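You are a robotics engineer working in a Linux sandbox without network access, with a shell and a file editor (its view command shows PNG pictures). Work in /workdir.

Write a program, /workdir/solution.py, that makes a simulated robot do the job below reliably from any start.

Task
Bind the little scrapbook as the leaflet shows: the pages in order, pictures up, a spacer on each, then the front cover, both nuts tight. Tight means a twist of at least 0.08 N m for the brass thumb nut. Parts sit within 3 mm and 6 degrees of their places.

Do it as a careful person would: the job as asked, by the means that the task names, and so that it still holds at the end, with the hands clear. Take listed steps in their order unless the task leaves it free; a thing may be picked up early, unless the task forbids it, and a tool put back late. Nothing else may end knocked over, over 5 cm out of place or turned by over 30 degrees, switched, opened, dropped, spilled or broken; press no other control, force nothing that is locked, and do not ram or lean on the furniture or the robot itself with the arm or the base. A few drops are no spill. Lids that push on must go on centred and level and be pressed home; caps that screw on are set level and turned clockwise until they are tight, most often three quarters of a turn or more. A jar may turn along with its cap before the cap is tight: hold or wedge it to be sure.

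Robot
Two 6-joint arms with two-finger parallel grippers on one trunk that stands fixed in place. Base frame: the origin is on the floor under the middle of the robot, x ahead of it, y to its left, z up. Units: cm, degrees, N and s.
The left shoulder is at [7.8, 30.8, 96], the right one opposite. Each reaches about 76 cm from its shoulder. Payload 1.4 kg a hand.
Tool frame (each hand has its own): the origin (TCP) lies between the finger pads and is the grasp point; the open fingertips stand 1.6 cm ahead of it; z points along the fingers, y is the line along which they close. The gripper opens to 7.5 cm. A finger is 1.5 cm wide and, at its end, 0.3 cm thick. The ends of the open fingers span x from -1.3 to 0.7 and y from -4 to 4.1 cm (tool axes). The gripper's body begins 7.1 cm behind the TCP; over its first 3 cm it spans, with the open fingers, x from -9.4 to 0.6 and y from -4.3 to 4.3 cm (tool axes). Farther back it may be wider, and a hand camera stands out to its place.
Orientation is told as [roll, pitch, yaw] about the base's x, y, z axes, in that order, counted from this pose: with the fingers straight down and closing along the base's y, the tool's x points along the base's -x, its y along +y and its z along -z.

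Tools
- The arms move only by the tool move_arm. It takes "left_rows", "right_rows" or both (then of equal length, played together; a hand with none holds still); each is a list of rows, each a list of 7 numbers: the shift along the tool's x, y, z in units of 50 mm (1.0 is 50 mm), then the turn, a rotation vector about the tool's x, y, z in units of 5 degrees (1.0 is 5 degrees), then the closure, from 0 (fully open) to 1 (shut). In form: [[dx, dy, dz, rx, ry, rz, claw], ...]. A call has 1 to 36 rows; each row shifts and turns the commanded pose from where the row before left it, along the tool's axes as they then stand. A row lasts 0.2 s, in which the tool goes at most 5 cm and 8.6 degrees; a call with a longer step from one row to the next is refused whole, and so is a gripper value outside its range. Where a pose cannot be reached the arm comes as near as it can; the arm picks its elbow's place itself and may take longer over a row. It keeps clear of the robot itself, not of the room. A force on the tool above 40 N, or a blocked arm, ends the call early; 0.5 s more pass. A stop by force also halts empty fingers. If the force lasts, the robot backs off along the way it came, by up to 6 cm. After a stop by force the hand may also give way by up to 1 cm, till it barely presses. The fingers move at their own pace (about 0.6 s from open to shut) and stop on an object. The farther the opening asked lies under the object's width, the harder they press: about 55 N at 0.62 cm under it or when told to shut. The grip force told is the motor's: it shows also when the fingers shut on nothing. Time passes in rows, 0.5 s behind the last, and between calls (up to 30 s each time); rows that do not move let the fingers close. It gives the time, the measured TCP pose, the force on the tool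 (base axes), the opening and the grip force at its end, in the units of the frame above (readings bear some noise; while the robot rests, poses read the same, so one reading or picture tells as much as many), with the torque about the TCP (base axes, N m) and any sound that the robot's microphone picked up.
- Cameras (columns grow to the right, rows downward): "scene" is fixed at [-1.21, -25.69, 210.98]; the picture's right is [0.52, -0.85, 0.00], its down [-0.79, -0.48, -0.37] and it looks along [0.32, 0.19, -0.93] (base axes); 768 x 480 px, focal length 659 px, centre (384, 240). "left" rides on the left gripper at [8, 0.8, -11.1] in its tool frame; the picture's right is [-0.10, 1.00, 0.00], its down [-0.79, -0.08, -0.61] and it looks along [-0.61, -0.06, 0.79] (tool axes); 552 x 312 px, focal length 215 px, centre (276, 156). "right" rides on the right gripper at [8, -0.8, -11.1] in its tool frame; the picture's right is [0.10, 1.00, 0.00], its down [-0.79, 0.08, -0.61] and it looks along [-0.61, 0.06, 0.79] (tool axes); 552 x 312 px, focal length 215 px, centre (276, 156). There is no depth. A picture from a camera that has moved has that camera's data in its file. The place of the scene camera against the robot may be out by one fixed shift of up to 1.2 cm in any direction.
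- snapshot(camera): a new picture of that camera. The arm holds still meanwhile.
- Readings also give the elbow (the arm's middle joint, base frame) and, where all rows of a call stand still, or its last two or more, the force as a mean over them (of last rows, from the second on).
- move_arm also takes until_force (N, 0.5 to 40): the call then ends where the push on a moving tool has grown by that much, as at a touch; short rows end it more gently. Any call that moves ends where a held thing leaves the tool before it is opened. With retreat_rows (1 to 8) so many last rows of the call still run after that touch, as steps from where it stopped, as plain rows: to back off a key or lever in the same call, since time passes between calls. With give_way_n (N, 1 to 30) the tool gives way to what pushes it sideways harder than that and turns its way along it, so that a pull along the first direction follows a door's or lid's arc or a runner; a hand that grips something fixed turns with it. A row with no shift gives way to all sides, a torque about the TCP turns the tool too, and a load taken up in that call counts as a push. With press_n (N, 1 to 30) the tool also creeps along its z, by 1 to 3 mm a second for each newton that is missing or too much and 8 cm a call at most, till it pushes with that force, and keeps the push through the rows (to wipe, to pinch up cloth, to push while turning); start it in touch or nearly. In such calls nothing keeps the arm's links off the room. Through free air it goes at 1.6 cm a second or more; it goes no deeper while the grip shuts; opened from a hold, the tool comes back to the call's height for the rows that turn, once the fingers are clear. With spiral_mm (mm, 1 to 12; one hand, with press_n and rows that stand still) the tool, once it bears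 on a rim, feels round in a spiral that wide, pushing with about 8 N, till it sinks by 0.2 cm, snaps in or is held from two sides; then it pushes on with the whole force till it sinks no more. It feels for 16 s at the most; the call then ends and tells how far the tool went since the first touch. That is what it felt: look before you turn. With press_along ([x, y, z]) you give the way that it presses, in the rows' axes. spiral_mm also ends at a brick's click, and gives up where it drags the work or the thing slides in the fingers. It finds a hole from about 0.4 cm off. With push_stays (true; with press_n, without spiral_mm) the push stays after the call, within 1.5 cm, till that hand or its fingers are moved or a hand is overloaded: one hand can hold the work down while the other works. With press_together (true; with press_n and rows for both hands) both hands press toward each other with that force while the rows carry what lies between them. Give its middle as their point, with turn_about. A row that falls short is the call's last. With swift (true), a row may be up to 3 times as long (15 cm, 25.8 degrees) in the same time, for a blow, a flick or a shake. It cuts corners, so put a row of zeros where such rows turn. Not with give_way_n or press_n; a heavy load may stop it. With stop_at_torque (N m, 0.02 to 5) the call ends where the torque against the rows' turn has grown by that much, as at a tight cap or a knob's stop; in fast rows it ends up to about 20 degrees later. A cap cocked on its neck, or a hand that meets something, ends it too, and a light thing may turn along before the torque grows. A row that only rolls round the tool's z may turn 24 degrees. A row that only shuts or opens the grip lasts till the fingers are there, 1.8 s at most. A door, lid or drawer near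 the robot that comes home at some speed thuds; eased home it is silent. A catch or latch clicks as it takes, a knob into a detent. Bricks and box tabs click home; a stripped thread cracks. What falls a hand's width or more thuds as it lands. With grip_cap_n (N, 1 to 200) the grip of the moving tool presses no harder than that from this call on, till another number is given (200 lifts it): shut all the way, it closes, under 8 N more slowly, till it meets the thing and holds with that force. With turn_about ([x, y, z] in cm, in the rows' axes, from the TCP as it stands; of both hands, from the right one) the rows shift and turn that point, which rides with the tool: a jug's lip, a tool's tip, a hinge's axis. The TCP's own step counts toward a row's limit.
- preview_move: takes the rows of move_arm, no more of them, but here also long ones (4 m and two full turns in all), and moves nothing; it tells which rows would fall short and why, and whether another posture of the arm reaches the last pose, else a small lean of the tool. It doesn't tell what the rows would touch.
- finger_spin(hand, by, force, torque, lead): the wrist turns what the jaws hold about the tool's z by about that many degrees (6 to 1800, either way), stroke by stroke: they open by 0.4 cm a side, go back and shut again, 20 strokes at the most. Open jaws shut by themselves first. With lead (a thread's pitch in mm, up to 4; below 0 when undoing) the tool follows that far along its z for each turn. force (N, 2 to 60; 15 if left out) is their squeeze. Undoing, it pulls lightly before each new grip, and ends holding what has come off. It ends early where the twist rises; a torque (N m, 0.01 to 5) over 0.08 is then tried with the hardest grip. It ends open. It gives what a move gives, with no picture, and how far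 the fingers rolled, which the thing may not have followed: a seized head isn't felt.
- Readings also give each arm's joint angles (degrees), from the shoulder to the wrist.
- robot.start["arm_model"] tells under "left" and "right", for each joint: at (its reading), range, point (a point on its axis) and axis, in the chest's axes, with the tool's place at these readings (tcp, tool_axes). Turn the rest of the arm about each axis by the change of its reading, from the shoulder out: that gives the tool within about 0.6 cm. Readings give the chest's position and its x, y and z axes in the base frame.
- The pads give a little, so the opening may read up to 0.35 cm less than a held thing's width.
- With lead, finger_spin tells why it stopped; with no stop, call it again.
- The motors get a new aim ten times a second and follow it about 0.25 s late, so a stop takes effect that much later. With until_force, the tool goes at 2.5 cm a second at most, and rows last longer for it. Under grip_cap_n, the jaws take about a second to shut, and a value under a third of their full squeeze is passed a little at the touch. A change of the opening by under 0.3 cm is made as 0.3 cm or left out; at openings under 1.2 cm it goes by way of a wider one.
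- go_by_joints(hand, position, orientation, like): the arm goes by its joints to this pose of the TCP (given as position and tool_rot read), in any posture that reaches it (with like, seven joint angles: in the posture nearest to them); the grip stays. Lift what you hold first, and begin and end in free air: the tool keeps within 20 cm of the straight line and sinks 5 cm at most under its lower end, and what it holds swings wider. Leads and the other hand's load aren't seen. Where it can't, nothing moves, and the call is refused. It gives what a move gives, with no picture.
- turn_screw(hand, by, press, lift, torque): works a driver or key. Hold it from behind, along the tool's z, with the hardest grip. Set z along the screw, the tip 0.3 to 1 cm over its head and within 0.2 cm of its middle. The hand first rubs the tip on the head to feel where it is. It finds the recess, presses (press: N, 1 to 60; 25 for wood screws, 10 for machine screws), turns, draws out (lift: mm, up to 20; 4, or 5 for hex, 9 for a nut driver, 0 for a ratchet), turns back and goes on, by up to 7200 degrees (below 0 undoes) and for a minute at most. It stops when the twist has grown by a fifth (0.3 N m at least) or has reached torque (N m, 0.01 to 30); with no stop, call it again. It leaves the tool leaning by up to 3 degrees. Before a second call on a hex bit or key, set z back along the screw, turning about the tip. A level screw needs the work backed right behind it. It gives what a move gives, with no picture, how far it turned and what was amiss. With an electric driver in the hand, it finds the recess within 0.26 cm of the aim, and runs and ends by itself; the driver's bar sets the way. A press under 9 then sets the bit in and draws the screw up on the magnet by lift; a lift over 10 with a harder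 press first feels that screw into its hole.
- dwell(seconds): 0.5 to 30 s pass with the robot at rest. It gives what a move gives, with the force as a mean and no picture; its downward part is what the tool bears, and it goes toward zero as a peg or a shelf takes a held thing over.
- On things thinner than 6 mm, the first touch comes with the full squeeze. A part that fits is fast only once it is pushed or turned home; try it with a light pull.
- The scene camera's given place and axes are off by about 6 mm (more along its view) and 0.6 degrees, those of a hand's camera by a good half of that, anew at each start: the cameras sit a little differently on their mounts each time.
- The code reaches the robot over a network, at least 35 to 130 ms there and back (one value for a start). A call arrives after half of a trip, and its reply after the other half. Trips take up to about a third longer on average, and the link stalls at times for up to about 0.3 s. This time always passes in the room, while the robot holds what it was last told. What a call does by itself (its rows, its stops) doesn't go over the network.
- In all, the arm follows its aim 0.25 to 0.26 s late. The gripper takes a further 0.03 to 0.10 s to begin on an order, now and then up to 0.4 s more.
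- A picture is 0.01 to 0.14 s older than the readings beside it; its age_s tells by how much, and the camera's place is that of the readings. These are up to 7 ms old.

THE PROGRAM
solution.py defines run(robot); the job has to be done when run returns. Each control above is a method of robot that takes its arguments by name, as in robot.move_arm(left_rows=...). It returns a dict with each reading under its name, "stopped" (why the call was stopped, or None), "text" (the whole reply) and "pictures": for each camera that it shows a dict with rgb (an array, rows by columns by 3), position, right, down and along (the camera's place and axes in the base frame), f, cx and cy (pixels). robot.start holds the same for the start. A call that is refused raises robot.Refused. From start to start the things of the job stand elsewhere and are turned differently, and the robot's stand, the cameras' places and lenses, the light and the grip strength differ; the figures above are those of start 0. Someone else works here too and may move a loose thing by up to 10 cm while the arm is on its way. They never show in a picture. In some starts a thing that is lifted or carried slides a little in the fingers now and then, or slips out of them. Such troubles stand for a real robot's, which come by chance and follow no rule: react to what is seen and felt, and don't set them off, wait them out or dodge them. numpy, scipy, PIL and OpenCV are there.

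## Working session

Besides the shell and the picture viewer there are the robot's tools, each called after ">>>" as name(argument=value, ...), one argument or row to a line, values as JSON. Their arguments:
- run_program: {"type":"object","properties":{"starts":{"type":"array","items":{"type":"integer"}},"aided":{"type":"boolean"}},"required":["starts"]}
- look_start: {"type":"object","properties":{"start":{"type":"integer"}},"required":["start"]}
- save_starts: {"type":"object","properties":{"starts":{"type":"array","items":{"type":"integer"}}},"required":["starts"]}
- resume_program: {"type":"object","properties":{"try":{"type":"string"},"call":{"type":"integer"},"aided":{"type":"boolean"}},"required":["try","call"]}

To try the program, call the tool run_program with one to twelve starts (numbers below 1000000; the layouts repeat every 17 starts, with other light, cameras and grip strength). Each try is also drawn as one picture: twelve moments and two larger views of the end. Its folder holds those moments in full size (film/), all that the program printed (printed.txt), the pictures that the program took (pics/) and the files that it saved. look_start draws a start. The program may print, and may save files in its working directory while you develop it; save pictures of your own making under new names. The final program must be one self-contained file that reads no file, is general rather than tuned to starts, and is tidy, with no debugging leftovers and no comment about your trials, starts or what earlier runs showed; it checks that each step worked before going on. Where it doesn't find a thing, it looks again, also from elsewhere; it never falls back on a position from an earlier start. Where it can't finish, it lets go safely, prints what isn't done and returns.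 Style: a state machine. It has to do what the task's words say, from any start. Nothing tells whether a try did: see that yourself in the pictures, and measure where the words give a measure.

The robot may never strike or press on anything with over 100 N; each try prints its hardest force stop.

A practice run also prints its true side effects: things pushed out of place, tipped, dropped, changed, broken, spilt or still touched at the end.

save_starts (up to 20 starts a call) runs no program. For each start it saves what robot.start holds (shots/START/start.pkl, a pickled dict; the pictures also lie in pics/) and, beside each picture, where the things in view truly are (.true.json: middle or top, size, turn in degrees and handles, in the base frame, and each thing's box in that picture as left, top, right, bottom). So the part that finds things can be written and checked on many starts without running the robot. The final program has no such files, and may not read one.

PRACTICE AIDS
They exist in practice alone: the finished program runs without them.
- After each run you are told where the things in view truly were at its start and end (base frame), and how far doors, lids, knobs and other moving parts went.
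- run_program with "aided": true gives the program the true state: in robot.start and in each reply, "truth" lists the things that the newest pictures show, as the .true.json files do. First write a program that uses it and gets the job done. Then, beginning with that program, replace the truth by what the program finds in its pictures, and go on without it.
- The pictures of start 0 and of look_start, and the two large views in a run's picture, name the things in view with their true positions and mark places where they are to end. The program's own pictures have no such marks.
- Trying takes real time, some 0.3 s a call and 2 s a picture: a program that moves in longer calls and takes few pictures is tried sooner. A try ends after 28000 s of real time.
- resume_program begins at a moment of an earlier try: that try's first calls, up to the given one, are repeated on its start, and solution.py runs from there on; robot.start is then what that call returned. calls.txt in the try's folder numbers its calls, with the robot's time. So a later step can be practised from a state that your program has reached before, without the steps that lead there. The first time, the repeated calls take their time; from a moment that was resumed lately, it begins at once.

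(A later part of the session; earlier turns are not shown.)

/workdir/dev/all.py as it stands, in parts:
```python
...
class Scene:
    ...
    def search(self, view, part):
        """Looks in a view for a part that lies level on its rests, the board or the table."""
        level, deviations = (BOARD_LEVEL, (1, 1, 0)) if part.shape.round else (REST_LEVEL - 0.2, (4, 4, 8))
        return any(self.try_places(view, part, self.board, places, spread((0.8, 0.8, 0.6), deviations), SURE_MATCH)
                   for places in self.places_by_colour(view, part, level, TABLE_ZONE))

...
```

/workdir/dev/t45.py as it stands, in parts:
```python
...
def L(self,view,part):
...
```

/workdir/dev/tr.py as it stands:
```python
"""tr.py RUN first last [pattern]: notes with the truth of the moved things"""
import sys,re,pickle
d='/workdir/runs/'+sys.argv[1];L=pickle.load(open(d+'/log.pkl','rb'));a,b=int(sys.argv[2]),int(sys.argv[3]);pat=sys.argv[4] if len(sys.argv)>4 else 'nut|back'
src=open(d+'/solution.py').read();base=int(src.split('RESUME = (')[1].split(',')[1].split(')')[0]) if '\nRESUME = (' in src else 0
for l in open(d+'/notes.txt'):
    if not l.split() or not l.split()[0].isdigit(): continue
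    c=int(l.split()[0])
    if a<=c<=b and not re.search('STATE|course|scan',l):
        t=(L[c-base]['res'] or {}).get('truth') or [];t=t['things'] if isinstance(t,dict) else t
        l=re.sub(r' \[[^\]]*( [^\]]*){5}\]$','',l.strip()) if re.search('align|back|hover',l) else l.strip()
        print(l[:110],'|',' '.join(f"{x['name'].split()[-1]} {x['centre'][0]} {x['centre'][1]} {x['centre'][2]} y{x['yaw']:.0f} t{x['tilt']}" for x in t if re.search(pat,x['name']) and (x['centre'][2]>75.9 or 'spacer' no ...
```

```bash
cd /workdir; python3 dev/tr.py 031_start200031 55 215 2>&1 | cut -c1-220 | head -230
```

```text
55 93s hover [0.07 -0.05 0.02] 1.00 | nut 49.8 -34.8 74.9 y103 t0 nut 49.5 -39.1 74.9 y71 t0 back 49.5 -5.1 77.1 y-90 t0
57 95s down [0.11 -0.04 0.01] 0.99 | nut 49.8 -34.8 74.9 y103 t0 nut 49.5 -39.1 74.9 y71 t0 back 49.5 -5.1 77.1 y-90 t0
59 97s FOLLOWED spacer 0.66 0.87 [-0.46 0.00 -0.00 -0.00 -0.00 -0.01] | nut 49.8 -34.8 74.9 y103 t0 nut 49.5 -39.1 74.9 y71 t0 back 49.5 -5.1 77.1 y-90 t0
59 97s shut 5.58 8.80 [-8.42 -23.65 0.00 -0.37 -0.02 0.26] 0.87 | nut 49.8 -34.8 74.9 y103 t0 nut 49.5 -39.1 74.9 y71 t0 back 49.5 -5.1 77.1 y-90 t0
59 97s holes [-8.33 -23.62 -0.02] 0.00 0.87 1.70 | nut 49.8 -34.8 74.9 y103 t0 nut 49.5 -39.1 74.9 y71 t0 back 49.5 -5.1 77.1 y-90 t0
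61 99s lifted 5.58 [-0.02 0.07 -0.26 0.48 0.36 -0.11] 0.75 | nut 49.8 -34.8 74.9 y103 t0 nut 49.5 -39.1 74.9 y71 t0 back 49.5 -5.1 77.1 y-90 t0
66 107s FOLLOWED spacer 0.51 0.76 [-0.33 -0.00 -0.21 -0.00 0.57 0.00] | nut 49.8 -34.8 74.9 y103 t0 nut 49.5 -39.1 74.9 y71 t0 back 49.5 -5.1 77.1 y-90 t0
66 107s holes [0.24 0.08 4.38] 0.01 0.76 0.70 | nut 49.8 -34.8 74.9 y103 t0 nut 49.5 -39.1 74.9 y71 t0 back 49.5 -5.1 77.1 y-90 t0
68 112s FOLLOWED spacer 0.34 0.72 [-0.30 0.00 -0.20 0.00 0.01 -0.00] | nut 49.8 -34.8 74.9 y103 t0 nut 49.5 -39.1 74.9 y71 t0 back 49.5 -5.1 77.1 y-90 t0
68 112s holes [-0.09 -0.04 4.32] 0.02 0.72 0.10 | nut 49.8 -34.8 74.9 y103 t0 nut 49.5 -39.1 74.9 y71 t0 back 49.5 -5.1 77.1 y-90 t0
70 116s FOLLOWED spacer 0.42 0.65 [0.08 -0.00 0.37 0.01 -0.03 -0.00] | nut 49.8 -34.8 74.9 y103 t0 nut 49.5 -39.1 74.9 y71 t0 back 49.5 -5.0 77.1 y-90 t0
70 116s holes [0.14 0.28 3.88] 0.05 0.65 2.00 | nut 49.8 -34.8 74.9 y103 t0 nut 49.5 -39.1 74.9 y71 t0 back 49.5 -5.0 77.1 y-90 t0
72 119s holes [-0.13 0.07 3.71] 0.00 0.79 1.60 | nut 49.8 -34.8 74.9 y103 t0 nut 49.5 -39.1 74.9 y71 t0 back 49.5 -5.0 77.1 y-90 t0
74 122s holes [-0.03 0.08 3.97] 0.00 0.76 0.80 | nut 49.8 -34.8 74.9 y103 t0 nut 49.5 -39.1 74.9 y71 t0 back 49.5 -5.0 77.1 y-90 t0
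74 122s push 1.37 [0.00 0.00 0.00] | nut 49.8 -34.8 74.9 y103 t0 nut 49.5 -39.1 74.9 y71 t0 back 49.5 -5.0 77.1 y-90 t0
76 124s holes [-0.07 0.21 3.73] 0.01 0.77 5.60 | nut 49.8 -34.8 74.9 y103 t0 nut 49.5 -39.1 74.9 y71 t0 back 49.6 -5.0 77.2 y-90 t0
78 128s holes [-0.24 0.25 3.63] 0.02 0.83 0.30 | nut 49.8 -34.8 74.9 y103 t0 nut 49.5 -39.1 74.9 y71 t0 back 49.6 -5.0 77.1 y-90 t0
80 133s holes [-0.09 0.03 3.91] 0.01 0.82 1.00 | nut 49.8 -34.8 74.9 y103 t0 nut 49.5 -39.1 74.9 y71 t0 back 49.6 -5.0 77.1 y-90 t0
80 133s push 1.30 [0.00 0.00 0.00] | nut 49.8 -34.8 74.9 y103 t0 nut 49.5 -39.1 74.9 y71 t0 back 49.6 -5.0 77.1 y-90 t0
82 135s holes [-0.14 -0.04 2.62] 0.01 0.69 1.20 | nut 49.8 -34.8 74.9 y103 t0 nut 49.5 -39.1 74.9 y71 t0 back 49.6 -5.0 77.1 y-90 t0
82 135s holes [-0.14 -0.04 2.62] 0.01 0.69 1.20 | nut 49.8 -34.8 74.9 y103 t0 nut 49.5 -39.1 74.9 y71 t0 back 49.6 -5.0 77.1 y-90 t0
82 135s push 1.42 [0.14 0.04 -0.00] | nut 49.8 -34.8 74.9 y103 t0 nut 49.5 -39.1 74.9 y71 t0 back 49.6 -5.0 77.1 y-90 t0
84 139s FOLLOWED spacer 0.39 0.67 [0.32 0.07 -1.28 0.02 0.08 -0.04] | nut 49.8 -34.8 74.9 y103 t0 nut 49.5 -39.1 74.9 y71 t0 back 49.6 -5.0 77.1 y-90 t0
87 145s holes [0.01 -0.00 0.55] 0.02 0.78 -1.50 | nut 49.8 -34.8 74.9 y103 t0 nut 49.5 -39.1 74.9 y71 t0 back 49.6 -5.0 77.1 y-90 t0
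87 145s released [0.01 -0.00 0.55 -0.10 0.31 -0.08] 0.78 | nut 49.8 -34.8 74.9 y103 t0 nut 49.5 -39.1 74.9 y71 t0 back 49.6 -5.0 77.1 y-90 t0
88 152s grip left carry [-0.00 0.40 1.54 116.28 116.28 -20.72] 5.60 7.50 | nut 49.8 -34.8 74.9 y103 t0 nut 49.5 -39.1 74.9 y71 t0 back 49.6 -5.0 77.1 y-90 t0
91 157s merit 0.99 1.09 | nut 49.8 -34.8 74.9 y103 t0 nut 49.5 -39.1 74.9 y71 t0 back 49.6 -5.0 77.1 y-90 t0
93 160s hover [-0.15 0.27 -0.17] 0.98 | nut 49.8 -34.8 74.9 y103 t0 nut 49.5 -39.1 74.9 y71 t0 back 49.6 -5.0 77.1 y-90 t0
95 163s hover [0.06 -0.03 0.01] 1.00 | nut 49.8 -34.8 74.9 y103 t0 nut 49.5 -39.1 74.9 y71 t0 back 49.6 -5.0 77.1 y-90 t0
97 164s down [-0.08 -0.13 -0.05] 0.98 | nut 49.8 -34.8 74.9 y103 t0 nut 49.5 -39.1 74.9 y71 t0 back 49.6 -5.0 77.1 y-90 t0
99 167s shut 5.58 9.60 [1.71 29.46 0.03 0.21 -0.10 -0.07] 0.99 | nut 49.8 -34.8 74.9 y103 t0 nut 49.5 -39.1 74.9 y71 t0 back 49.6 -5.0 77.1 y-90 t0
99 167s holes [1.78 29.46 0.03] 0.01 0.99 0.90 | nut 49.8 -34.8 74.9 y103 t0 nut 49.5 -39.1 74.9 y71 t0 back 49.6 -5.0 77.1 y-90 t0
101 168s lifted 5.58 [0.01 0.16 -0.28 -0.01 -0.16 0.11] 0.99 | nut 49.8 -34.8 74.9 y103 t0 nut 49.5 -39.1 74.9 y71 t0 back 49.6 -5.0 77.1 y-90 t0
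106 176s holes [-0.05 -0.03 3.80] 0.01 0.98 0.30 | nut 49.8 -34.8 74.9 y103 t0 nut 49.5 -39.1 74.9 y71 t0 back 49.6 -5.0 77.1 y-90 t0
106 176s push 1.20 [0.00 0.00 0.00] | nut 49.8 -34.8 74.9 y103 t0 nut 49.5 -39.1 74.9 y71 t0 back 49.6 -5.0 77.1 y-90 t0
108 178s holes [0.04 -0.07 2.87] 0.00 0.97 1.00 | nut 49.8 -34.8 74.9 y103 t0 nut 49.5 -39.1 74.9 y71 t0 back 49.6 -5.0 77.1 y-90 t0
108 178s holes [0.04 -0.07 2.87] 0.00 0.97 1.00 | nut 49.8 -34.8 74.9 y103 t0 nut 49.5 -39.1 74.9 y71 t0 back 49.6 -5.0 77.1 y-90 t0
108 178s push 1.36 [-0.04 0.07 -0.00] | nut 49.8 -34.8 74.9 y103 t0 nut 49.5 -39.1 74.9 y71 t0 back 49.6 -5.0 77.1 y-90 t0
113 183s holes [0.06 0.02 0.91] 0.02 0.90 -1.30 | nut 49.8 -34.8 74.9 y103 t0 nut 49.5 -39.1 74.9 y71 t0 back 49.6 -5.0 77.1 y-90 t0
113 183s released [0.06 0.02 0.91 -0.30 -0.25 -0.13] 0.90 | nut 49.8 -34.8 74.9 y103 t0 nut 49.5 -39.1 74.9 y71 t0 back 49.6 -5.0 77.1 y-90 t0
114 188s grip right carry [0.00 -0.38 1.55 -116.67 116.67 20.10] 5.60 7.50 | nut 49.8 -34.8 74.9 y103 t0 nut 49.5 -39.1 74.9 y71 t0 back 49.6 -5.0 77.1 y-90 t0
117 194s merit 1.00 1.10 | nut 49.8 -34.8 74.9 y103 t0 nut 49.5 -39.1 74.9 y71 t0 back 49.6 -5.0 77.1 y-90 t0
119 197s hover [0.02 0.06 0.02] 1.00 | nut 49.8 -34.8 74.9 y103 t0 nut 49.5 -39.1 74.9 y71 t0 back 49.6 -5.0 77.1 y-90 t0
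121 198s down [0.09 0.04 0.06] 0.96 | nut 49.8 -34.8 74.9 y103 t0 nut 49.5 -39.1 74.9 y71 t0 back 49.6 -5.0 77.1 y-90 t0
123 201s FOLLOWED spacer 0.65 0.94 [-0.40 0.00 -0.00 -0.00 -0.00 -0.00] | nut 49.8 -34.8 74.9 y103 t0 nut 49.5 -39.1 74.9 y71 t0 back 49.6 -5.0 77.1 y-90 t0
123 201s shut 5.56 15.40 [-8.49 -18.18 0.02 -0.00 0.08 0.18] 0.94 | nut 49.8 -34.8 74.9 y103 t0 nut 49.5 -39.1 74.9 y71 t0 back 49.6 -5.0 77.1 y-90 t0
123 201s holes [-8.35 -18.20 -0.02] 0.00 0.94 2.10 | nut 49.8 -34.8 74.9 y103 t0 nut 49.5 -39.1 74.9 y71 t0 back 49.6 -5.0 77.1 y-90 t0
125 202s lifted 5.56 [-0.03 -0.05 -0.25 1.29 0.62 0.46] 0.74 | nut 49.8 -34.8 74.9 y103 t0 nut 49.5 -39.1 74.9 y71 t0 back 49.6 -5.0 77.1 y-90 t0
130 210s SETBACK the spacer is not seen in the hand | nut 49.8 -34.8 74.9 y103 t0 nut 49.5 -39.1 74.9 y71 t0 back 49.6 -5.0 77.1 y-90 t0
134 214s FOLLOWED spacer 0.62 0.73 [-0.05 0.01 0.08 -0.00 0.02 -0.00] | nut 49.8 -34.8 74.9 y103 t0 nut 49.5 -39.1 74.9 y71 t0 back 49.6 -5.0 77.1 y-90 t0
139 220s holes [0.08 -0.13 3.88] 0.01 0.71 1.10 | nut 49.8 -34.8 74.9 y103 t0 nut 49.5 -39.1 74.9 y71 t0 back 49.6 -5.0 77.1 y-90 t0
141 223s FOLLOWED spacer 0.57 0.70 [-0.05 0.01 0.08 -0.00 -0.00 0.00] | nut 49.8 -34.8 74.9 y103 t0 nut 49.5 -39.1 74.9 y71 t0 back 49.6 -5.0 77.1 y-90 t0
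141 223s holes [0.21 -0.02 3.95] 0.01 0.70 0.20 | nut 49.8 -34.8 74.9 y103 t0 nut 49.5 -39.1 74.9 y71 t0 back 49.6 -5.0 77.1 y-90 t0
143 227s SETBACK the spacer is not seen in the hand | nut 49.8 -34.8 74.9 y103 t0 nut 49.5 -39.1 74.9 y71 t0 back 49.6 -5.0 77.1 y-90 t0
152 237s holes [0.05 -0.16 3.89] 0.01 0.69 0.90 | nut 49.8 -34.8 74.9 y103 t0 nut 49.5 -39.1 74.9 y71 t0 back 49.6 -5.0 77.1 y-90 t0
154 240s holes [-0.03 -0.03 3.85] 0.00 0.70 0.00 | nut 49.8 -34.8 74.9 y103 t0 nut 49.5 -39.1 74.9 y71 t0 back 49.6 -5.0 77.1 y-90 t0
154 240s push 1.25 [0.00 0.00 0.00] | nut 49.8 -34.8 74.9 y103 t0 nut 49.5 -39.1 74.9 y71 t0 back 49.6 -5.0 77.1 y-90 t0
156 241s holes [0.04 0.06 3.26] 0.02 0.60 3.80 | nut 49.8 -34.8 74.9 y103 t0 nut 49.5 -39.1 74.9 y71 t0 back 49.6 -5.0 77.1 y-90 t0
156 241s push 0.60 [0.00 0.00 0.00] | nut 49.8 -34.8 74.9 y103 t0 nut 49.5 -39.1 74.9 y71 t0 back 49.6 -5.0 77.1 y-90 t0
158 244s FOLLOWED spacer 0.59 0.88 [-0.33 -0.00 -0.25 -0.00 0.55 0.00] | nut 49.8 -34.8 74.9 y103 t0 nut 49.5 -39.1 74.9 y71 t0 back 49.6 -5.0 77.1 y-90 t0
158 244s holes [0.04 0.28 3.62] 0.01 0.88 6.20 | nut 49.8 -34.8 74.9 y103 t0 nut 49.5 -39.1 74.9 y71 t0 back 49.6 -5.0 77.1 y-90 t0
160 249s holes [0.09 0.13 4.10] 0.03 0.74 1.60 | nut 49.8 -34.8 74.9 y103 t0 nut 49.5 -39.1 74.9 y71 t0 back 49.6 -5.0 77.1 y-90 t0
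162 252s holes [0.01 -0.05 3.97] 0.01 0.74 0.30 | nut 49.8 -34.8 74.9 y103 t0 nut 49.5 -39.1 74.9 y71 t0 back 49.6 -5.0 77.1 y-90 t0
162 252s push 1.36 [0.00 0.00 0.00] | nut 49.8 -34.8 74.9 y103 t0 nut 49.5 -39.1 74.9 y71 t0 back 49.6 -5.0 77.1 y-90 t0
164 254s holes [-0.04 0.08 3.67] 0.02 0.78 4.00 | nut 49.8 -34.8 74.9 y103 t0 nut 49.5 -39.1 74.9 y71 t0 back 49.6 -4.9 77.4 y-90 t2
164 254s push 0.60 [0.00 0.00 0.00] | nut 49.8 -34.8 74.9 y103 t0 nut 49.5 -39.1 74.9 y71 t0 back 49.6 -4.9 77.4 y-90 t2
166 257s holes [-0.01 0.41 3.73] 0.05 0.78 5.60 | nut 49.8 -34.8 74.9 y103 t0 nut 49.5 -39.1 74.9 y71 t0 back 49.6 -4.8 77.8 y-90 t7
168 263s holes [-0.19 0.14 4.04] 0.02 0.78 1.70 | nut 49.8 -34.8 74.9 y103 t0 nut 49.5 -39.1 74.9 y71 t0 back 49.6 -5.1 77.1 y-90 t0
170 270s holes [-0.03 0.10 3.87] 0.01 0.72 0.40 | nut 49.8 -34.8 74.9 y103 t0 nut 49.5 -39.1 74.9 y71 t0 back 49.6 -5.1 77.1 y-90 t0
172 276s holes [-0.06 0.13 3.93] 0.01 0.79 0.60 | nut 49.8 -34.8 74.9 y103 t0 nut 49.5 -39.1 74.9 y71 t0 back 49.6 -5.1 77.1 y-90 t0
174 282s holes [-0.21 -0.08 3.70] 0.01 0.78 0.50 | nut 49.8 -34.8 74.9 y103 t0 nut 49.5 -39.1 74.9 y71 t0 back 49.6 -5.1 77.1 y-90 t0
176 288s holes [0.04 -0.03 3.77] 0.02 0.79 1.20 | nut 49.8 -34.8 74.9 y103 t0 nut 49.5 -39.1 74.9 y71 t0 back 49.6 -5.1 77.1 y-90 t0
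176 288s push 1.16 [0.00 0.00 0.00] | nut 49.8 -34.8 74.9 y103 t0 nut 49.5 -39.1 74.9 y71 t0 back 49.6 -5.1 77.1 y-90 t0
178 292s FOLLOWED spacer 0.22 0.85 [-0.37 -0.01 -0.23 0.01 -0.00 -0.00] | nut 49.8 -34.8 74.9 y103 t0 nut 49.5 -39.1 74.9 y71 t0 back 49.6 -5.1 77.1 y-90 t0
178 292s holes [0.14 -0.10 3.18] 0.01 0.85 0.60 | nut 49.8 -34.8 74.9 y103 t0 nut 49.5 -39.1 74.9 y71 t0 back 49.6 -5.1 77.1 y-90 t0
178 292s push 0.60 [0.00 0.00 0.00] | nut 49.8 -34.8 74.9 y103 t0 nut 49.5 -39.1 74.9 y71 t0 back 49.6 -5.1 77.1 y-90 t0
180 297s FOLLOWED spacer 0.52 0.85 [-0.09 -0.05 -0.18 0.01 0.24 0.00] | nut 49.8 -34.8 74.9 y103 t0 nut 49.5 -39.1 74.9 y71 t0 back 49.6 -5.1 77.1 y-90 t0
180 297s holes [0.13 -0.17 2.73] 0.03 0.85 1.10 | nut 49.8 -34.8 74.9 y103 t0 nut 49.5 -39.1 74.9 y71 t0 back 49.6 -5.1 77.1 y-90 t0
180 297s holes [0.13 -0.17 2.73] 0.03 0.85 1.10 | nut 49.8 -34.8 74.9 y103 t0 nut 49.5 -39.1 74.9 y71 t0 back 49.6 -5.1 77.1 y-90 t0
180 297s push 1.02 [-0.13 0.17 -0.00] | nut 49.8 -34.8 74.9 y103 t0 nut 49.5 -39.1 74.9 y71 t0 back 49.6 -5.1 77.1 y-90 t0
185 308s FOLLOWED spacer 0.73 0.89 [-0.04 -0.00 0.04 -0.03 0.01 0.00] | nut 49.8 -34.8 74.9 y103 t0 nut 49.5 -39.1 74.9 y71 t0 back 49.6 -5.1 77.1 y-90 t0
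185 308s holes [-0.05 -0.00 1.13] 0.04 0.89 -1.60 | nut 49.8 -34.8 74.9 y103 t0 nut 49.5 -39.1 74.9 y71 t0 back 49.6 -5.1 77.1 y-90 t0
185 308s released [-0.05 -0.00 1.13 -1.91 0.56 0.21] 0.89 | nut 49.8 -34.8 74.9 y103 t0 nut 49.5 -39.1 74.9 y71 t0 back 49.6 -5.1 77.1 y-90 t0
186 315s grip left carry [-0.00 0.33 1.56 118.58 118.58 -16.90] 5.60 7.50 | nut 49.8 -34.8 74.9 y103 t0 nut 49.5 -39.1 74.9 y71 t0 back 49.6 -5.1 77.1 y-90 t0
189 320s merit 0.99 1.09 | nut 49.8 -34.8 74.9 y103 t0 nut 49.5 -39.1 74.9 y71 t0 back 49.6 -5.1 77.1 y-90 t0
191 323s hover [0.03 0.33 -0.39] 0.91 | nut 49.8 -34.8 74.9 y103 t0 nut 49.5 -39.1 74.9 y71 t0 back 49.6 -5.1 77.1 y-90 t0
193 326s hover [-0.00 -0.08 0.05] 0.98 | nut 49.8 -34.8 74.9 y103 t0 nut 49.5 -39.1 74.9 y71 t0 back 49.6 -5.1 77.1 y-90 t0
195 327s down [0.06 -0.10 0.04] 0.98 | nut 49.8 -34.8 74.9 y103 t0 nut 49.5 -39.1 74.9 y71 t0 back 49.6 -5.1 77.1 y-90 t0
197 330s shut 5.56 15.40 [1.61 14.97 0.07 0.53 0.00 0.58] 0.97 | nut 49.8 -34.8 74.9 y103 t0 nut 49.5 -39.1 74.9 y71 t0 back 49.6 -5.1 77.1 y-90 t0
197 330s holes [1.66 14.99 0.05] 0.00 0.97 0.80 | nut 49.8 -34.8 74.9 y103 t0 nut 49.5 -39.1 74.9 y71 t0 back 49.6 -5.1 77.1 y-90 t0
199 332s lifted 5.56 [-0.00 0.13 -0.24 -0.23 0.07 -0.61] 0.97 | nut 49.8 -34.8 74.9 y103 t0 nut 49.5 -39.1 74.9 y71 t0 back 49.6 -5.1 77.1 y-90 t0
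204 339s holes [-0.17 -0.14 3.54] 0.00 0.93 -0.60 | nut 49.8 -34.8 74.9 y103 t0 nut 49.5 -39.1 74.9 y71 t0 back 49.6 -5.1 77.1 y-90 t0
206 342s holes [0.07 0.02 3.86] 0.00 0.94 -0.20 | nut 49.8 -34.8 74.9 y103 t0 nut 49.5 -39.1 74.9 y71 t0 back 49.6 -5.1 77.1 y-90 t0
206 342s push 1.26 [0.00 0.00 0.00] | nut 49.8 -34.8 74.9 y103 t0 nut 49.5 -39.1 74.9 y71 t0 back 49.6 -5.1 77.1 y-90 t0
208 344s holes [0.12 -0.03 3.44] 0.01 0.91 6.50 | nut 49.8 -34.8 74.9 y103 t0 nut 49.5 -39.1 74.9 y71 t0 back 49.6 -5.1 77.1 y-90 t0
210 347s holes [0.01 -0.03 3.77] 0.00 0.95 0.00 | nut 49.8 -34.8 74.9 y103 t0 nut 49.5 -39.1 74.9 y71 t0 back 49.6 -5.1 77.1 y-90 t0
210 347s push 1.17 [0.00 0.00 0.00] | nut 49.8 -34.8 74.9 y103 t0 nut 49.5 -39.1 74.9 y71 t0 back 49.6 -5.1 77.1 y-90 t0
212 349s holes [0.04 -0.03 2.80] 0.01 0.93 0.30 | nut 49.8 -34.8 74.9 y103 t0 nut 49.5 -39.1 74.9 y71 t0 back 49.6 -5.1 77.1 y-90 t0
212 349s holes [0.04 -0.03 2.80] 0.01 0.93 0.30 | nut 49.8 -34.8 74.9 y103 t0 nut 49.5 -39.1 74.9 y71 t0 back 49.6 -5.1 77.1 y-90 t0
212 349s push 0.79 [-0.04 0.03 -0.00] | nut 49.8 -34.8 74.9 y103 t0 nut 49.5 -39.1 74.9 y71 t0 back 49.6 -5.1 77.1 y-90 t0
```

```bash
cd /workdir; cat dev/tr.py; cat src/f_scene.py
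```

```text
"""tr.py RUN first last [pattern]: notes with the truth of the moved things"""
import sys,re,pickle
d='/workdir/runs/'+sys.argv[1];L=pickle.load(open(d+'/log.pkl','rb'));a,b=int(sys.argv[2]),int(sys.argv[3]);pat=sys.argv[4] if len(sys.argv)>4 else 'nut|back'
src=open(d+'/solution.py').read();base=int(src.split('RESUME = (')[1].split(',')[1].split(')')[0]) if '\nRESUME = (' in src else 0
for l in open(d+'/notes.txt'):
    if not l.split() or not l.split()[0].isdigit(): continue
    c=int(l.split()[0])
    if a<=c<=b and not re.search('STATE|course|scan',l):
        t=(L[c-base]['res'] or {}).get('truth') or [];t=t['things'] if isinstance(t,dict) else t
        l=re.sub(r' \[[^\]]*( [^\]]*){5}\]$','',l.strip()) if re.search('align|back|hover',l) else l.strip()
        print(l[:110],'|',' '.join(f"{x['name'].split()[-1]} {x['centre'][0]} {x['centre'][1]} {x['centre'][2]} y{x['yaw']:.0f} t{x['tilt']}" for x in t if re.search(pat,x['name']) and (x['centre'][2]>75.9 or 'spacer' not in x['name'])))
# ---------------------------------------------------------------- scene

PAGES = ('blue', 'yellow', 'green', 'pink')
TABLE_ZONE, BOOK_ZONE = np.add(BOARD, (-12, -1, -14, 14)), (-8, 8, -15, 6)
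BOOK_PLAY = spread((0.07, 0.07, 0.015), (0.1, 0.1, 0.8))


class Part(Body):
    """A loose thing. Its frame rides with the board, a hand or the book, and with nothing while it is not found."""

    def __init__(self, name, shape, belief):
        super().__init__(name, shape, Frame(belief))
        self.level_known = self.bound = False

    @property
    def known(self):
        return self.frame.parent is not None

    @property
    def held(self):
        return isinstance(self.frame.parent, Arm)

    def loosen(self, shift, degrees):
        """Allows for a motion of the part: between the pads of a hand, on what it lies on, or freely."""
        degrees = degrees * (0.2 if self.shape.round else 1)
        if self.held:
            self.frame.loosen(0, np.multiply(degrees, (0.15, 1, 0.15)))
            if self.shape.round:
                self.frame.loosen(np.multiply(shift, (0.2, 0.2, 1)), 0, self.frame.parent.pose[:3, :3].T)
            else:
                self.frame.loosen(np.multiply(shift, (1, 0.1, 1)), 0)
        elif self.level_known:
            self.frame.loosen((shift, shift, 0), (0, 0, degrees))
        else:
            self.frame.loosen(shift, degrees)

    def forget(self):
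        self.frame.parent, self.level_known, self.bound = None, False, False
        self.shape = NUT if self.shape.round else self.shape


class Scene:
    """What is known of the arms and the things, and how pictures add to it."""

    def __init__(self, robot):
        self.belief, self.matches = Belief(), {}
        self.arms = [Arm(robot, self.belief, name) for name in ('left', 'right')]
        self.board, self.board_known = Frame(self.belief), False
        self.book = Frame(self.belief, self.board, deviations=0.5 * BOOK_PLAY)
        self.ground, self.cradle = Body('board', board_shape(), self.board), Body('cradle', cradle_shape(), self.board)
        self.back, self.rests = Body('back', back_shape(), self.book), Body('rests', rests_shape(), self.board)
        self.fixture = [self.ground, self.cradle, self.back, Body('posts', posts_shape(), self.book), self.rests]
        shapes = [(name + ' page', page_shape(COLOURS[name])) for name in PAGES]
        shapes += [('front cover', front_shape())] + [('spacer', spacer_shape())] * 4 + [('nut', NUT)] * 2
        self.parts = [Part(name, shape, self.belief) for name, shape in shapes]
        self.nuts = self.parts[-2:]

    @property
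    def bodies(self):
        return self.fixture + [part for part in self.parts if part.known]

    @property
    def covers(self):
        return [body for arm in self.arms for body in arm.covers()]

    @property
    def stack(self):
        return sorted((part for part in self.parts if part.bound and not part.shape.round), key=lambda part: part.frame.local[2, 3])

    @property
    def stack_top(self):
        return BACK_TOP + sum(part.shape.thickness for part in self.stack)

    def in_book(self, body):
        return inv(self.book.pose) @ body.pose

    def doubt(self, view, body):
        """By how many pixels a body may lie off in a view."""
        point = body.pose[:3, 3]
        motion = body.frame.motion(point) - view.camera.motion(point)
        return np.sqrt(np.trace(motion[:3] @ self.belief.cov @ motion[:3].T) / 2) * view.focus / np.linalg.norm(point - view.eye)

    def fit(self, view, wanted, reach, prior):
        """Moves the belief's mean to fit the wanted bodies' edges. Gives their matches and the new covariance."""
        belief = self.belief
        while True:
            view.follow()
            edges = measure_edges(view, self.bodies, self.covers, wanted, reach)
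            if not edges:
                return {}, belief.cov
            for tolerance in np.maximum(0.5, 0.6 * reach * 0.6 ** np.arange(4)):
                information, pull = map(sum, zip(*(group.equations(view, tolerance) for group in edges)))
                system = np.eye(len(prior)) + belief.cov @ information
                belief.mean = belief.mean + np.linalg.solve(system, belief.cov @ pull + prior - belief.mean)
                view.follow()
            if reach <= 2:
                cov = np.linalg.solve(system, belief.cov)
                return {group.body: group.match(view) for group in edges}, (cov + cov.T) / 2
            reach = max(2, round(reach / 2.2))

    def draws(self, count):
        return np.random.default_rng(0).multivariate_normal(self.belief.mean, self.belief.cov, count, method='eigh')

    def coarse_starts(self, view, count):
        """The likely values of the belief under which the models' colours fall best on the picture's."""
        pixels = view.grid(6)
        depth, colour, owner = view.cast(self.bodies + self.covers, pixels)
        use = np.isfinite(colour).all(1) & (owner < len(self.bodies))
        if not use.any():
            return []
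        points = view.eye + depth[use, None] * view.rays(pixels[use])
        _, kind, sizes = np.unique(colour[use], axis=0, return_inverse=True, return_counts=True)
        weights, expected = 1 / np.sqrt(sizes[kind.ravel()]), colour_features(colour[use])
        features = colour_features(cv2.blur(view.rgb, (3, 3)) / view.gain)
        draws, scores = self.draws(800), []
        for motion in (draws - self.belief.mean) @ (view.camera.motion(view.eye) - self.board.motion(view.eye)).T:
            spots = view.project(points, nudge(view.pose, motion))[0]
            column, row = np.clip(spots.round(), 0, view.size - 1).astype(int).T
            scores.append(weights @ np.exp(-0.5 * (((features[row, column] - expected) / (0.13, 0.15, 0.4)) ** 2).sum(1)))
        return draws[np.argsort(scores)[::-1][:count]]

    def best_fit(self, view, wanted, reach, starts, enough=SURE_MATCH):
        """Fits the wanted bodies from one start after the other, till they match: score, matches and state."""
        belief, prior = self.belief, self.belief.mean.copy()
        best, mostly_covered = (0, {}, belief.state), [self.rests, *self.stack[:-2]]
        for belief.mean in starts:
            matches, cov = self.fit(view, wanted, reach, prior)
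            telling = [match for body, match in matches.items() if match > GOOD_MATCH or body not in mostly_covered]
            if telling and np.mean(telling) > best[0]:
                best = np.mean(telling), matches, (belief.mean, cov)
            if best[0] > enough:
                break
        belief.mean = prior
        view.follow()
        return best

    def register(self, view):
        """Fits all that is known to a view, and learns from the bodies that match. Tells whether it fitted."""
        belief, prior = self.belief, self.belief.mean.copy()
        view.follow()
        view.balance(self.bodies + self.covers)
        reach = int(np.clip(2.5 * self.doubt(view, self.ground), 3, 12))
        best = self.best_fit(view, self.bodies, reach, [prior])
        if best[0] < SURE_MATCH:
            best = max(best, self.best_fit(view, self.bodies, 7, self.coarse_starts(view, 5)), key=lambda fit: fit[0])
        score, matches, (mean, cov) = best
        self.matches = matches if score > 0.45 else {}
        if self.matches:
            belief.mean = mean
            fitting = [body for body, match in self.matches.items() if match > body.shape.least_match]
            belief.cov = self.fit(view, fitting, 2, prior)[1] if 0 < len(fitting) < len(self.matches) else cov
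            view.balance(self.bodies + self.covers)
        view.follow()
        return bool(self.matches)

    def follow(self, view, part, enough):
        """Looks round a part's place for a better fit, in case that it has slid or tipped: the farther off, the better."""
        for shift, degrees, gain in ((0.25, 4, 0.1), (0.6, 12, 0.25)):
            if self.matches.get(part, 1) > enough:
                break
            before = self.belief.state
            part.loosen(shift, degrees)
            match, _, state = self.best_fit(view, [part], 6, [self.belief.mean, *self.draws(8)], 0.88)
            if match > max(GOOD_MATCH, self.matches[part] + gain):
                note('FOLLOWED', part.name, self.matches[part], match, state[0][part.frame.slot] - before[0][part.frame.slot])
                self.belief.state, self.matches[part] = state, match
            else:
                self.belief.state = before
            view.follow()

    def sees(self, part):
        return part.known and self.matches.get(part, 0) > part.shape.least_match

    def look(self, arm, focus=None):
        """Takes a picture and learns from it, most of all about one part."""
        view = arm.photograph()
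        self.belief.fade(self.book.slot, 0.99, BOOK_PLAY)
        for part in self.parts:
            if not part.bound:
                part.loosen(0.01, 0.6 if part.held else 0.08)
        if not self.register(view):
            raise Setback('a picture shows nothing that is known')
        if focus and focus.known and (focus.held or focus.shape is not CROWN):
            self.follow(view, focus, GOOD_MATCH if focus.held and focus.shape is not CROWN else SURE_MATCH)
        for part in self.parts:
            if self.sees(part) and not part.level_known and part.frame.parent is self.board:
                self.set_level(part)
        return view

    def shake_book(self):
        """Allows for the book having moved in its cradle, and the parts on their posts."""
        self.belief.fade(self.book.slot, 0.85, BOOK_PLAY)
        for part in self.stack:
            part.frame.loosen((0.02, 0.02, 0.005), (0, 0, 0.5))

    def find_fingers(self, arm, view):
        """Learns from the open fingers' outline how the camera sits on the hand."""
        before = self.belief.state
        matches, cov = self.fit(view, arm.fingers + [self.ground], 6, before[0])
        arm.fingers_found = min(matches.get(finger, 0) for finger in arm.fingers) > GOOD_MATCH
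        self.belief.state = (self.belief.mean, cov) if arm.fingers_found else before
        view.follow()

    def bears(self, nut, foot):
        """Whether a nut can stand with its foot at a point on the board's frame: on something, and not in anything."""
        under, inside = (min(body.gap(apply(self.board.pose, foot + rise * Z)) for body in self.bodies if body is not nut)
                         for rise in (-0.1, 0.45))
        return under < 0.3 and inside > 0.25

    def set_level(self, part):
        """Takes in that a part lies flat on a rest, the board, the table or the book, once only one can be meant."""
        place, slot, is_nut = part.frame.local, part.frame.slot, part.shape.round
        slant, doubts = 90 * round(tilt(place) / 90) * is_nut, self.belief.cov[slot, slot][2, :3]
        floor = place[2, 3] - {0: 0, 90: NUT_RADIUS, 180: NUT_HEIGHT + 0.05}[slant]
        foot = np.r_[apply(place, part.shape.middle)[:2], floor]
        if is_nut:
            levels = [level for level in (*LEVELS, self.stack_top) if abs(level - floor) < 0.3 + 2.5 * np.sqrt(doubts[2])
                      and self.bears(part, foot + (level - floor) * doubts / doubts[2])]
        else:
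            levels = [level for level in LEVELS if abs(level - floor) < 0.2 and doubts[2] < 0.12 ** 2]
        if len(levels) == 1 and abs(tilt(place) - slant) < (15 if is_nut else 3):
            part.frame.anchor = pose(turn(unit(np.cross(Z, place[:3, 2])), slant - tilt(place)) @ place[:3, :3], place[:3, 3])
            self.belief.mean[slot] = change_between(part.frame.anchor, place)
            self.belief.tell(slot.start + 2, levels[0] - floor, 0.02)
            for index in (slot.start + 3, slot.start + 4):
                self.belief.tell(index, 0, np.radians(0.3))
            part.level_known = True

    def hider(self, view, bodies, twins=()):
        """A test for the points, given as pixels and depths, that bodies or hands hide or that lie over a twin."""
        pixels = np.stack(np.meshgrid(*(np.arange(1, size, 3) for size in view.size)), -1)
        depth, _, owner = view.cast([*twins, *bodies, *self.covers], pixels)
        depth[(owner >= 0) & (owner < len(twins))] = 0
        depth = cv2.erode(np.minimum(depth, 1e3).reshape(pixels.shape[:2]), np.ones((2, 2)))
        return lambda pixels, far: depth[(pixels[:, 1] // 3).astype(int), (pixels[:, 0] // 3).astype(int)] < far - 0.1

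    def find_board(self, view):
        """Looks for the back cover's white sheet on the green board."""
        features = colour_features(view.rgb)
        green = (features[..., :2] < 0.03).all(2) & (features[..., :2].sum(2) < -0.22)
        green &= view.rgb[..., 1] > np.percentile(view.rgb[..., 1], 20)
        if green.mean() < 0.04:
            return view
        view.gain = np.median(view.rgb[green], axis=0) / COLOURS['board']
        before = self.belief.state
        plane = pose(at=(0, 0, BOOK_HEIGHT + BACK_TOP))
        for guess in sum(colour_guesses(view, self.back.shape, plane, (20, 80, -50, 50), self.hider(view, []), 3), []):
            self.board.put(None, raised(guess, -BACK_TOP), spread((2, 2, 0.1), (0, 0, 6)))
            if self.register(view) and min(self.matches.get(body, 0) for body in self.fixture[:3]) > 0.82:
                self.board_known = True
                break
            self.belief.state = before
        return view

    def confirm(self, view, part):
        """From close by, makes sure how a part lies, as other ways may have fitted from afar. Tells whether it lies as believed."""
        believed, match, frame = part.pose, self.matches.get(part, 0), part.frame
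        before, needed = (self.belief.state, frame.parent, frame.anchor, part.level_known), merit(part, match) + 0.1
        note('merit', match, needed)
        if needed < 0.92:
            found = self.try_tips(view, part, *self.level_places(part))
            change = np.abs(apply(part.pose, np.outer((0, 1), Z)) - apply(believed, np.outer((0, 1), Z))).max()
            if match > part.shape.least_match and (not found or change < 0.25 or merit(part, self.matches[part]) < needed):
                self.belief.state, frame.parent, frame.anchor, part.level_known = before
                view.follow()
        if part.known and part.shape.round and shows_wrong_face(view, part):
            frame.put(self.board, inv(self.board.pose) @ part.pose @ NUT.turned(turn(X, 180)), spread(0.15, 4))
            part.level_known = False
        return part.known and np.allclose(part.pose, believed)

    def review(self, view):
        """In an overview, follows the loose parts, and forgets those that are gone from their place."""
        for part in self.parts:
            if part.known and not part.bound and part in self.matches and np.linalg.norm(part.middle - view.eye) < 42:
                self.follow(view, part, GOOD_MATCH)
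                if self.matches[part] < FAIR_MATCH:
                    note('GONE', part.name, self.matches[part], part.frame.local)
                    part.forget()

    def places_by_colour(self, view, part, level, zone):
        """Lists of level poses on the board's frame, a list for each spot that has the part's colour."""
        rise = 0.6 * part.shape.high[2]
        twins = [other for other in self.parts if other.known and other.name == part.name]
        hidden = self.hider(view, self.bodies[1:], twins)
        guesses = colour_guesses(view, part.shape, raised(self.board.pose, level + rise), zone, hidden, 3)
        return [[raised(inv(self.board.pose) @ guess, -rise) for guess in ways] for ways in guesses]

    def search(self, view, part):
        """Looks in a view for a part that lies level on its rests, the board or the table."""
        level, deviations = (BOARD_LEVEL, (1, 1, 0)) if part.shape.round else (REST_LEVEL - 0.2, (4, 4, 8))
        return any(self.try_places(view, part, self.board, places, spread((0.8, 0.8, 0.6), deviations), SURE_MATCH)
                   for places in self.places_by_colour(view, part, level, TABLE_ZONE))

    def search_posts(self, view, part):
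        """Looks in a view for a part that sits on the posts, at any height."""
        heights = np.arange(self.stack_top, POST_TOP + 0.15, 0.3)
        if part.shape.round:
            part.shape, places = CROWN, [pose(at=foot + height * Z) for foot in HOLES for height in heights]
            return self.try_places(view, part, self.book, places, spread((0.05, 0.05, 0.1), (1, 1, 0)), GOOD_MATCH)
        places = [pose(rotation(sag * (height - self.stack_top) / 10 * X), height * Z)
                  for height in heights for sag in range(1 + part.shape.long)]
        return self.try_places(view, part, self.book, places, spread((0.1, 0.1, 0.2), (4, 4, 2)), SURE_MATCH)

    def search_fallen(self, view, part):
        """Looks in a view for a part that lies tipped in any way, on the board or on the book."""
        for level, zone in ((REST_LEVEL - 0.4, TABLE_ZONE), (self.stack_top + 0.3, BOOK_ZONE)):
            for places in self.places_by_colour(view, part, level, zone):
                if self.try_tips(view, part, *places):
                    return self.try_tips(view, part, *self.level_places(part))
        return False

    def level_places(self, part):
        """The level poses on the board's frame that have the part's middle and, either way round, its heading."""
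        place = inv(self.board.pose) @ pose(turn(Z, heading(part.pose)), part.middle) @ pose(at=-part.shape.middle)
        return [place @ part.shape.turned(turn(Z, half)) for half in ((0, 180) if part.shape.long else (0,))]

    def try_tips(self, view, part, *places):
        """Fits a part in all the ways that it may lie about some level places on the board's frame."""
        places = [place @ part.shape.turned(tip) for place in places for tip in part.shape.tips]
        return self.try_places(view, part, self.board, places, spread(0.8, 10), GOOD_MATCH)

    def try_places(self, view, part, parent, places, deviations, least):
        """Fits a part from each of some places and keeps the best fit, if it is good enough."""
        before, results, part.level_known = self.belief.state, [], False
        for place in places:
            part.frame.put(parent, place, deviations)
            matches, cov = self.fit(view, [part], 5, self.belief.mean.copy())
            if matches.get(part, 0) > least and self.plausible(view, part):
                results.append((merit(part, matches[part]), matches[part], place, (self.belief.mean, cov)))
            self.belief.state = before
        if results:
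            _, self.matches[part], part.frame.anchor, self.belief.state = max(results, key=lambda result: result[0])
            note('FOUND', part.name, self.matches[part], self.in_book(part), tilt(part.pose), len(places))
        else:
            part.forget()
        view.follow()
        return part.known

    def plausible(self, view, part):
        """Whether a fitted part lies where a part can lie, apart from its twins, and has its colour in the picture."""
        out, _, height = apply(inv(self.board.pose), part.middle)
        twins = [other for other in self.parts if other.known and other.name == part.name and (other.shape.round or not other.bound)]
        if (out > TABLE_ZONE[1] or not TABLE_LEVEL - 0.4 < height < POST_TOP + 1.2 or self.cradle.gap(part.middle + 0.3 * Z) < 0.25
                or any(other is not part and np.linalg.norm(other.middle - part.middle) < 1.2 for other in twins)):
            return False
        corners = view.project(apply(part.pose, part.shape.bounds.corners))[0]
        pixels = view.grid(2)
        pixels = pixels[((pixels > corners.min(0)) & (pixels < corners.max(0))).all(1)]
        _, colour, owner = view.cast([part] + [body for body in self.bodies if body is not part] + self.covers, pixels)
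        column, row = pixels[(owner == 0) & ((colour == part.shape.colour).all(1) | (part.shape is NUT))].T
        return len(row) > 3 and colour_likeness(view.rgb[row, column] / view.gain, part.shape, 0.65).mean() > 0.25
```

```bash
cd /workdir; cat > dev/sp.py <<'EOF'
"""sp.py RUN a b pattern: changes of the truth of things"""
import sys,re,pickle
d='/workdir/runs/'+sys.argv[1];L=pickle.load(open(d+'/log.pkl','rb'));a,b=int(sys.argv[2]),int(sys.argv[3]);pat=sys.argv[4]
last=None
for c in range(a,min(b+1,len(L))):
    t=(L[c]['res'] or {}).get('truth') or [];t=t['things'] if isinstance(t,dict) else t
    s=' | '.join(f"{x['name'].split()[0]} {x['centre'][0]} {x['centre'][1]} {x['centre'][2]} y{x['yaw']:.0f} t{x['tilt']}" for x in t if re.search(pat,x['name']))
    if s and s!=last: print(c,s);last=s
EOF
python3 dev/sp.py 031_start200031 50 220 spacer | cut -c1-200
```

```text
50 grey 41.5 -18.5 75.5 y-90 t0 | grey 41.5 -24.0 75.5 y-90 t0 | grey 41.5 -29.5 75.5 y-90 t0 | grey 41.5 -35.0 75.5 y-90 t0
58 grey 41.5 -18.5 75.5 y-90 t0 | grey 41.0 -24.0 75.6 y-90 t0 | grey 41.5 -29.5 75.5 y-90 t0 | grey 41.5 -35.0 75.5 y-90 t0
60 grey 41.5 -18.5 75.5 y-90 t0 | grey 40.5 -24.1 77.1 y-90 t1 | grey 41.5 -29.5 75.5 y-90 t0 | grey 41.5 -35.0 75.5 y-90 t0
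62 grey 41.5 -18.5 75.5 y-90 t0 | grey 49.6 -0.4 82.1 y-90 t1 | grey 41.5 -29.5 75.5 y-90 t0 | grey 41.5 -35.0 75.5 y-90 t0
63 grey 41.5 -18.5 75.5 y-90 t0 | grey 49.5 -0.5 81.9 y-90 t0 | grey 41.5 -29.5 75.5 y-90 t0 | grey 41.5 -35.0 75.5 y-90 t0
65 grey 41.5 -18.5 75.5 y-90 t0 | grey 49.4 -0.5 79.7 y-90 t0 | grey 41.5 -29.5 75.5 y-90 t0 | grey 41.5 -35.0 75.5 y-90 t0
67 grey 41.5 -18.5 75.5 y-90 t0 | grey 49.1 -0.6 79.2 y-89 t29 | grey 41.5 -29.5 75.5 y-90 t0 | grey 41.5 -35.0 75.5 y-90 t0
69 grey 41.5 -18.5 75.5 y-90 t0 | grey 49.3 -0.5 79.0 y-90 t31 | grey 41.5 -29.5 75.5 y-90 t0 | grey 41.5 -35.0 75.5 y-90 t0
71 grey 41.5 -18.5 75.5 y-90 t0 | grey 49.0 -0.8 78.9 y-90 t28 | grey 41.5 -29.5 75.5 y-90 t0 | grey 41.5 -35.0 75.5 y-90 t0
73 grey 41.5 -18.5 75.5 y-90 t0 | grey 49.2 -0.8 79.1 y-90 t29 | grey 41.5 -29.5 75.5 y-90 t0 | grey 41.5 -35.0 75.5 y-90 t0
75 grey 41.5 -18.5 75.5 y-90 t0 | grey 49.1 -0.7 78.9 y-90 t29 | grey 41.5 -29.5 75.5 y-90 t0 | grey 41.5 -35.0 75.5 y-90 t0
77 grey 41.5 -18.5 75.5 y-90 t0 | grey 49.7 -11.1 79.0 y-90 t30 | grey 41.5 -29.5 75.5 y-90 t0 | grey 41.5 -35.0 75.5 y-90 t0
79 grey 41.5 -18.5 75.5 y-90 t0 | grey 49.8 -11.4 79.2 y-90 t30 | grey 41.5 -29.5 75.5 y-90 t0 | grey 41.5 -35.0 75.5 y-90 t0
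81 grey 41.5 -18.5 75.5 y-90 t0 | grey 49.8 -11.4 78.0 y-90 t30 | grey 41.5 -29.5 75.5 y-90 t0 | grey 41.5 -35.0 75.5 y-90 t0
83 grey 41.5 -18.5 75.5 y-90 t0 | grey 49.9 -11.3 76.7 y-90 t30 | grey 41.5 -29.5 75.5 y-90 t0 | grey 41.5 -35.0 75.5 y-90 t0
85 grey 41.5 -18.5 75.5 y-90 t0 | grey 49.9 -12.6 74.5 y90 t180 | grey 41.5 -29.5 75.5 y-90 t0 | grey 41.5 -35.0 75.5 y-90 t0
122 grey 41.0 -18.5 75.6 y-90 t0 | grey 49.9 -12.6 74.5 y90 t180 | grey 41.5 -29.5 75.5 y-90 t0 | grey 41.5 -35.0 75.5 y-90 t0
124 grey 40.6 -18.6 77.0 y-90 t1 | grey 49.9 -12.6 74.5 y90 t180 | grey 41.5 -29.5 75.5 y-90 t0 | grey 41.5 -35.0 75.5 y-90 t0
126 grey 49.6 -0.3 82.2 y-89 t1 | grey 49.9 -12.6 74.5 y90 t180 | grey 41.5 -29.5 75.5 y-90 t0 | grey 41.5 -35.0 75.5 y-90 t0
127 grey 49.5 -0.3 82.1 y-89 t1 | grey 49.9 -12.6 74.5 y90 t180 | grey 41.5 -29.5 75.5 y-90 t0 | grey 41.5 -35.0 75.5 y-90 t0
129 grey 49.4 -0.4 79.4 y-90 t1 | grey 49.9 -12.6 74.5 y90 t180 | grey 41.5 -29.5 75.5 y-90 t0 | grey 41.5 -35.0 75.5 y-90 t0
131 grey 49.4 -0.4 79.3 y-90 t1 | grey 49.9 -12.6 74.5 y90 t180 | grey 41.5 -29.5 75.5 y-90 t0 | grey 41.5 -35.0 75.5 y-90 t0
132 grey 49.1 -0.6 81.2 y-90 t1 | grey 49.9 -12.6 74.5 y90 t180 | grey 41.5 -29.5 75.5 y-90 t0 | grey 41.5 -35.0 75.5 y-90 t0
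133 grey 49.0 -0.6 81.3 y-90 t1 | grey 49.9 -12.6 74.5 y90 t180 | grey 41.5 -29.5 75.5 y-90 t0 | grey 41.5 -35.0 75.5 y-90 t0
134 grey 49.1 -0.6 81.3 y-90 t1 | grey 49.9 -12.6 74.5 y90 t180 | grey 41.5 -29.5 75.5 y-90 t0 | grey 41.5 -35.0 75.5 y-90 t0
135 grey 49.1 -0.3 81.0 y-90 t1 | grey 49.9 -12.6 74.5 y90 t180 | grey 41.5 -29.5 75.5 y-90 t0 | grey 41.5 -35.0 75.5 y-90 t0
136 grey 49.0 -0.4 80.7 y-90 t1 | grey 49.9 -12.6 74.5 y90 t180 | grey 41.5 -29.5 75.5 y-90 t0 | grey 41.5 -35.0 75.5 y-90 t0
138 grey 49.4 -0.5 79.6 y-90 t2 | grey 49.9 -12.6 74.5 y90 t180 | grey 41.5 -29.5 75.5 y-90 t0 | grey 41.5 -35.0 75.5 y-90 t0
140 grey 49.5 -0.5 79.7 y-90 t1 | grey 49.9 -12.6 74.5 y90 t180 | grey 41.5 -29.5 75.5 y-90 t0 | grey 41.5 -35.0 75.5 y-90 t0
142 grey 49.3 -0.5 79.4 y-90 t1 | grey 49.9 -12.6 74.5 y90 t180 | grey 41.5 -29.5 75.5 y-90 t0 | grey 41.5 -35.0 75.5 y-90 t0
145 grey 48.9 -0.7 81.4 y-90 t1 | grey 49.9 -12.6 74.5 y90 t180 | grey 41.5 -29.5 75.5 y-90 t0 | grey 41.5 -35.0 75.5 y-90 t0
148 grey 49.4 -0.4 81.9 y-90 t1 | grey 49.9 -12.6 74.5 y90 t180 | grey 41.5 -29.5 75.5 y-90 t0 | grey 41.5 -35.0 75.5 y-90 t0
151 grey 49.4 -0.7 79.7 y-90 t1 | grey 49.9 -12.6 74.5 y90 t180 | grey 41.5 -29.5 75.5 y-90 t0 | grey 41.5 -35.0 75.5 y-90 t0
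153 grey 49.3 -0.6 79.6 y-90 t1 | grey 49.9 -12.6 74.5 y90 t180 | grey 41.5 -29.5 75.5 y-90 t0 | grey 41.5 -35.0 75.5 y-90 t0
155 grey 49.4 -0.5 79.1 y-90 t1 | grey 49.9 -12.6 74.5 y90 t180 | grey 41.5 -29.5 75.5 y-90 t0 | grey 41.5 -35.0 75.5 y-90 t0
159 grey 49.4 -0.8 79.2 y-90 t33 | grey 49.9 -12.6 74.5 y90 t180 | grey 41.5 -29.5 75.5 y-90 t0 | grey 41.5 -35.0 75.5 y-90 t0
161 grey 49.3 -1.0 79.1 y-90 t32 | grey 49.9 -12.6 74.5 y90 t180 | grey 41.5 -29.5 75.5 y-90 t0 | grey 41.5 -35.0 75.5 y-90 t0
163 grey 49.3 -0.8 78.8 y-90 t33 | grey 49.9 -12.6 74.5 y90 t180 | grey 41.5 -29.5 75.5 y-90 t0 | grey 41.5 -35.0 75.5 y-90 t0
165 grey 49.3 -0.5 78.8 y-89 t34 | grey 49.9 -12.6 74.5 y90 t180 | grey 41.5 -29.5 75.5 y-90 t0 | grey 41.5 -35.0 75.5 y-90 t0
167 grey 50.7 -21.6 79.9 y-90 t33 | grey 49.9 -12.6 74.5 y90 t180 | grey 41.5 -29.5 75.5 y-90 t0 | grey 41.5 -35.0 75.5 y-90 t0
169 grey 50.8 -21.7 79.8 y-90 t33 | grey 49.9 -12.6 74.5 y90 t180 | grey 41.5 -29.5 75.5 y-90 t0 | grey 41.5 -35.0 75.5 y-90 t0
171 grey 50.8 -21.7 79.7 y-90 t33 | grey 49.9 -12.6 74.5 y90 t180 | grey 41.5 -29.5 75.5 y-90 t0 | grey 41.5 -35.0 75.5 y-90 t0
172 grey 50.8 -21.6 79.7 y-90 t33 | grey 49.9 -12.6 74.5 y90 t180 | grey 41.5 -29.5 75.5 y-90 t0 | grey 41.5 -35.0 75.5 y-90 t0
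173 grey 50.6 -21.9 79.5 y-91 t33 | grey 49.9 -12.6 74.5 y90 t180 | grey 41.5 -29.5 75.5 y-90 t0 | grey 41.5 -35.0 75.5 y-90 t0
175 grey 50.7 -21.8 79.5 y-91 t33 | grey 49.9 -12.6 74.5 y90 t180 | grey 41.5 -29.5 75.5 y-90 t0 | grey 41.5 -35.0 75.5 y-90 t0
177 grey 50.8 -21.8 78.5 y-91 t33 | grey 49.9 -12.6 74.5 y90 t180 | grey 41.5 -29.5 75.5 y-90 t0 | grey 41.5 -35.0 75.5 y-90 t0
179 grey 50.8 -21.8 77.9 y-91 t33 | grey 49.9 -12.6 74.5 y90 t180 | grey 41.5 -29.5 75.5 y-90 t0 | grey 41.5 -35.0 75.5 y-90 t0
181 grey 50.7 -21.6 76.9 y-90 t33 | grey 49.9 -12.6 74.5 y90 t180 | grey 41.5 -29.5 75.5 y-90 t0 | grey 41.5 -35.0 75.5 y-90 t0
183 grey 50.6 -21.4 75.9 y-92 t0 | grey 49.9 -12.6 74.5 y90 t180 | grey 41.5 -29.5 75.5 y-90 t0 | grey 41.5 -35.0 75.5 y-90 t0
```

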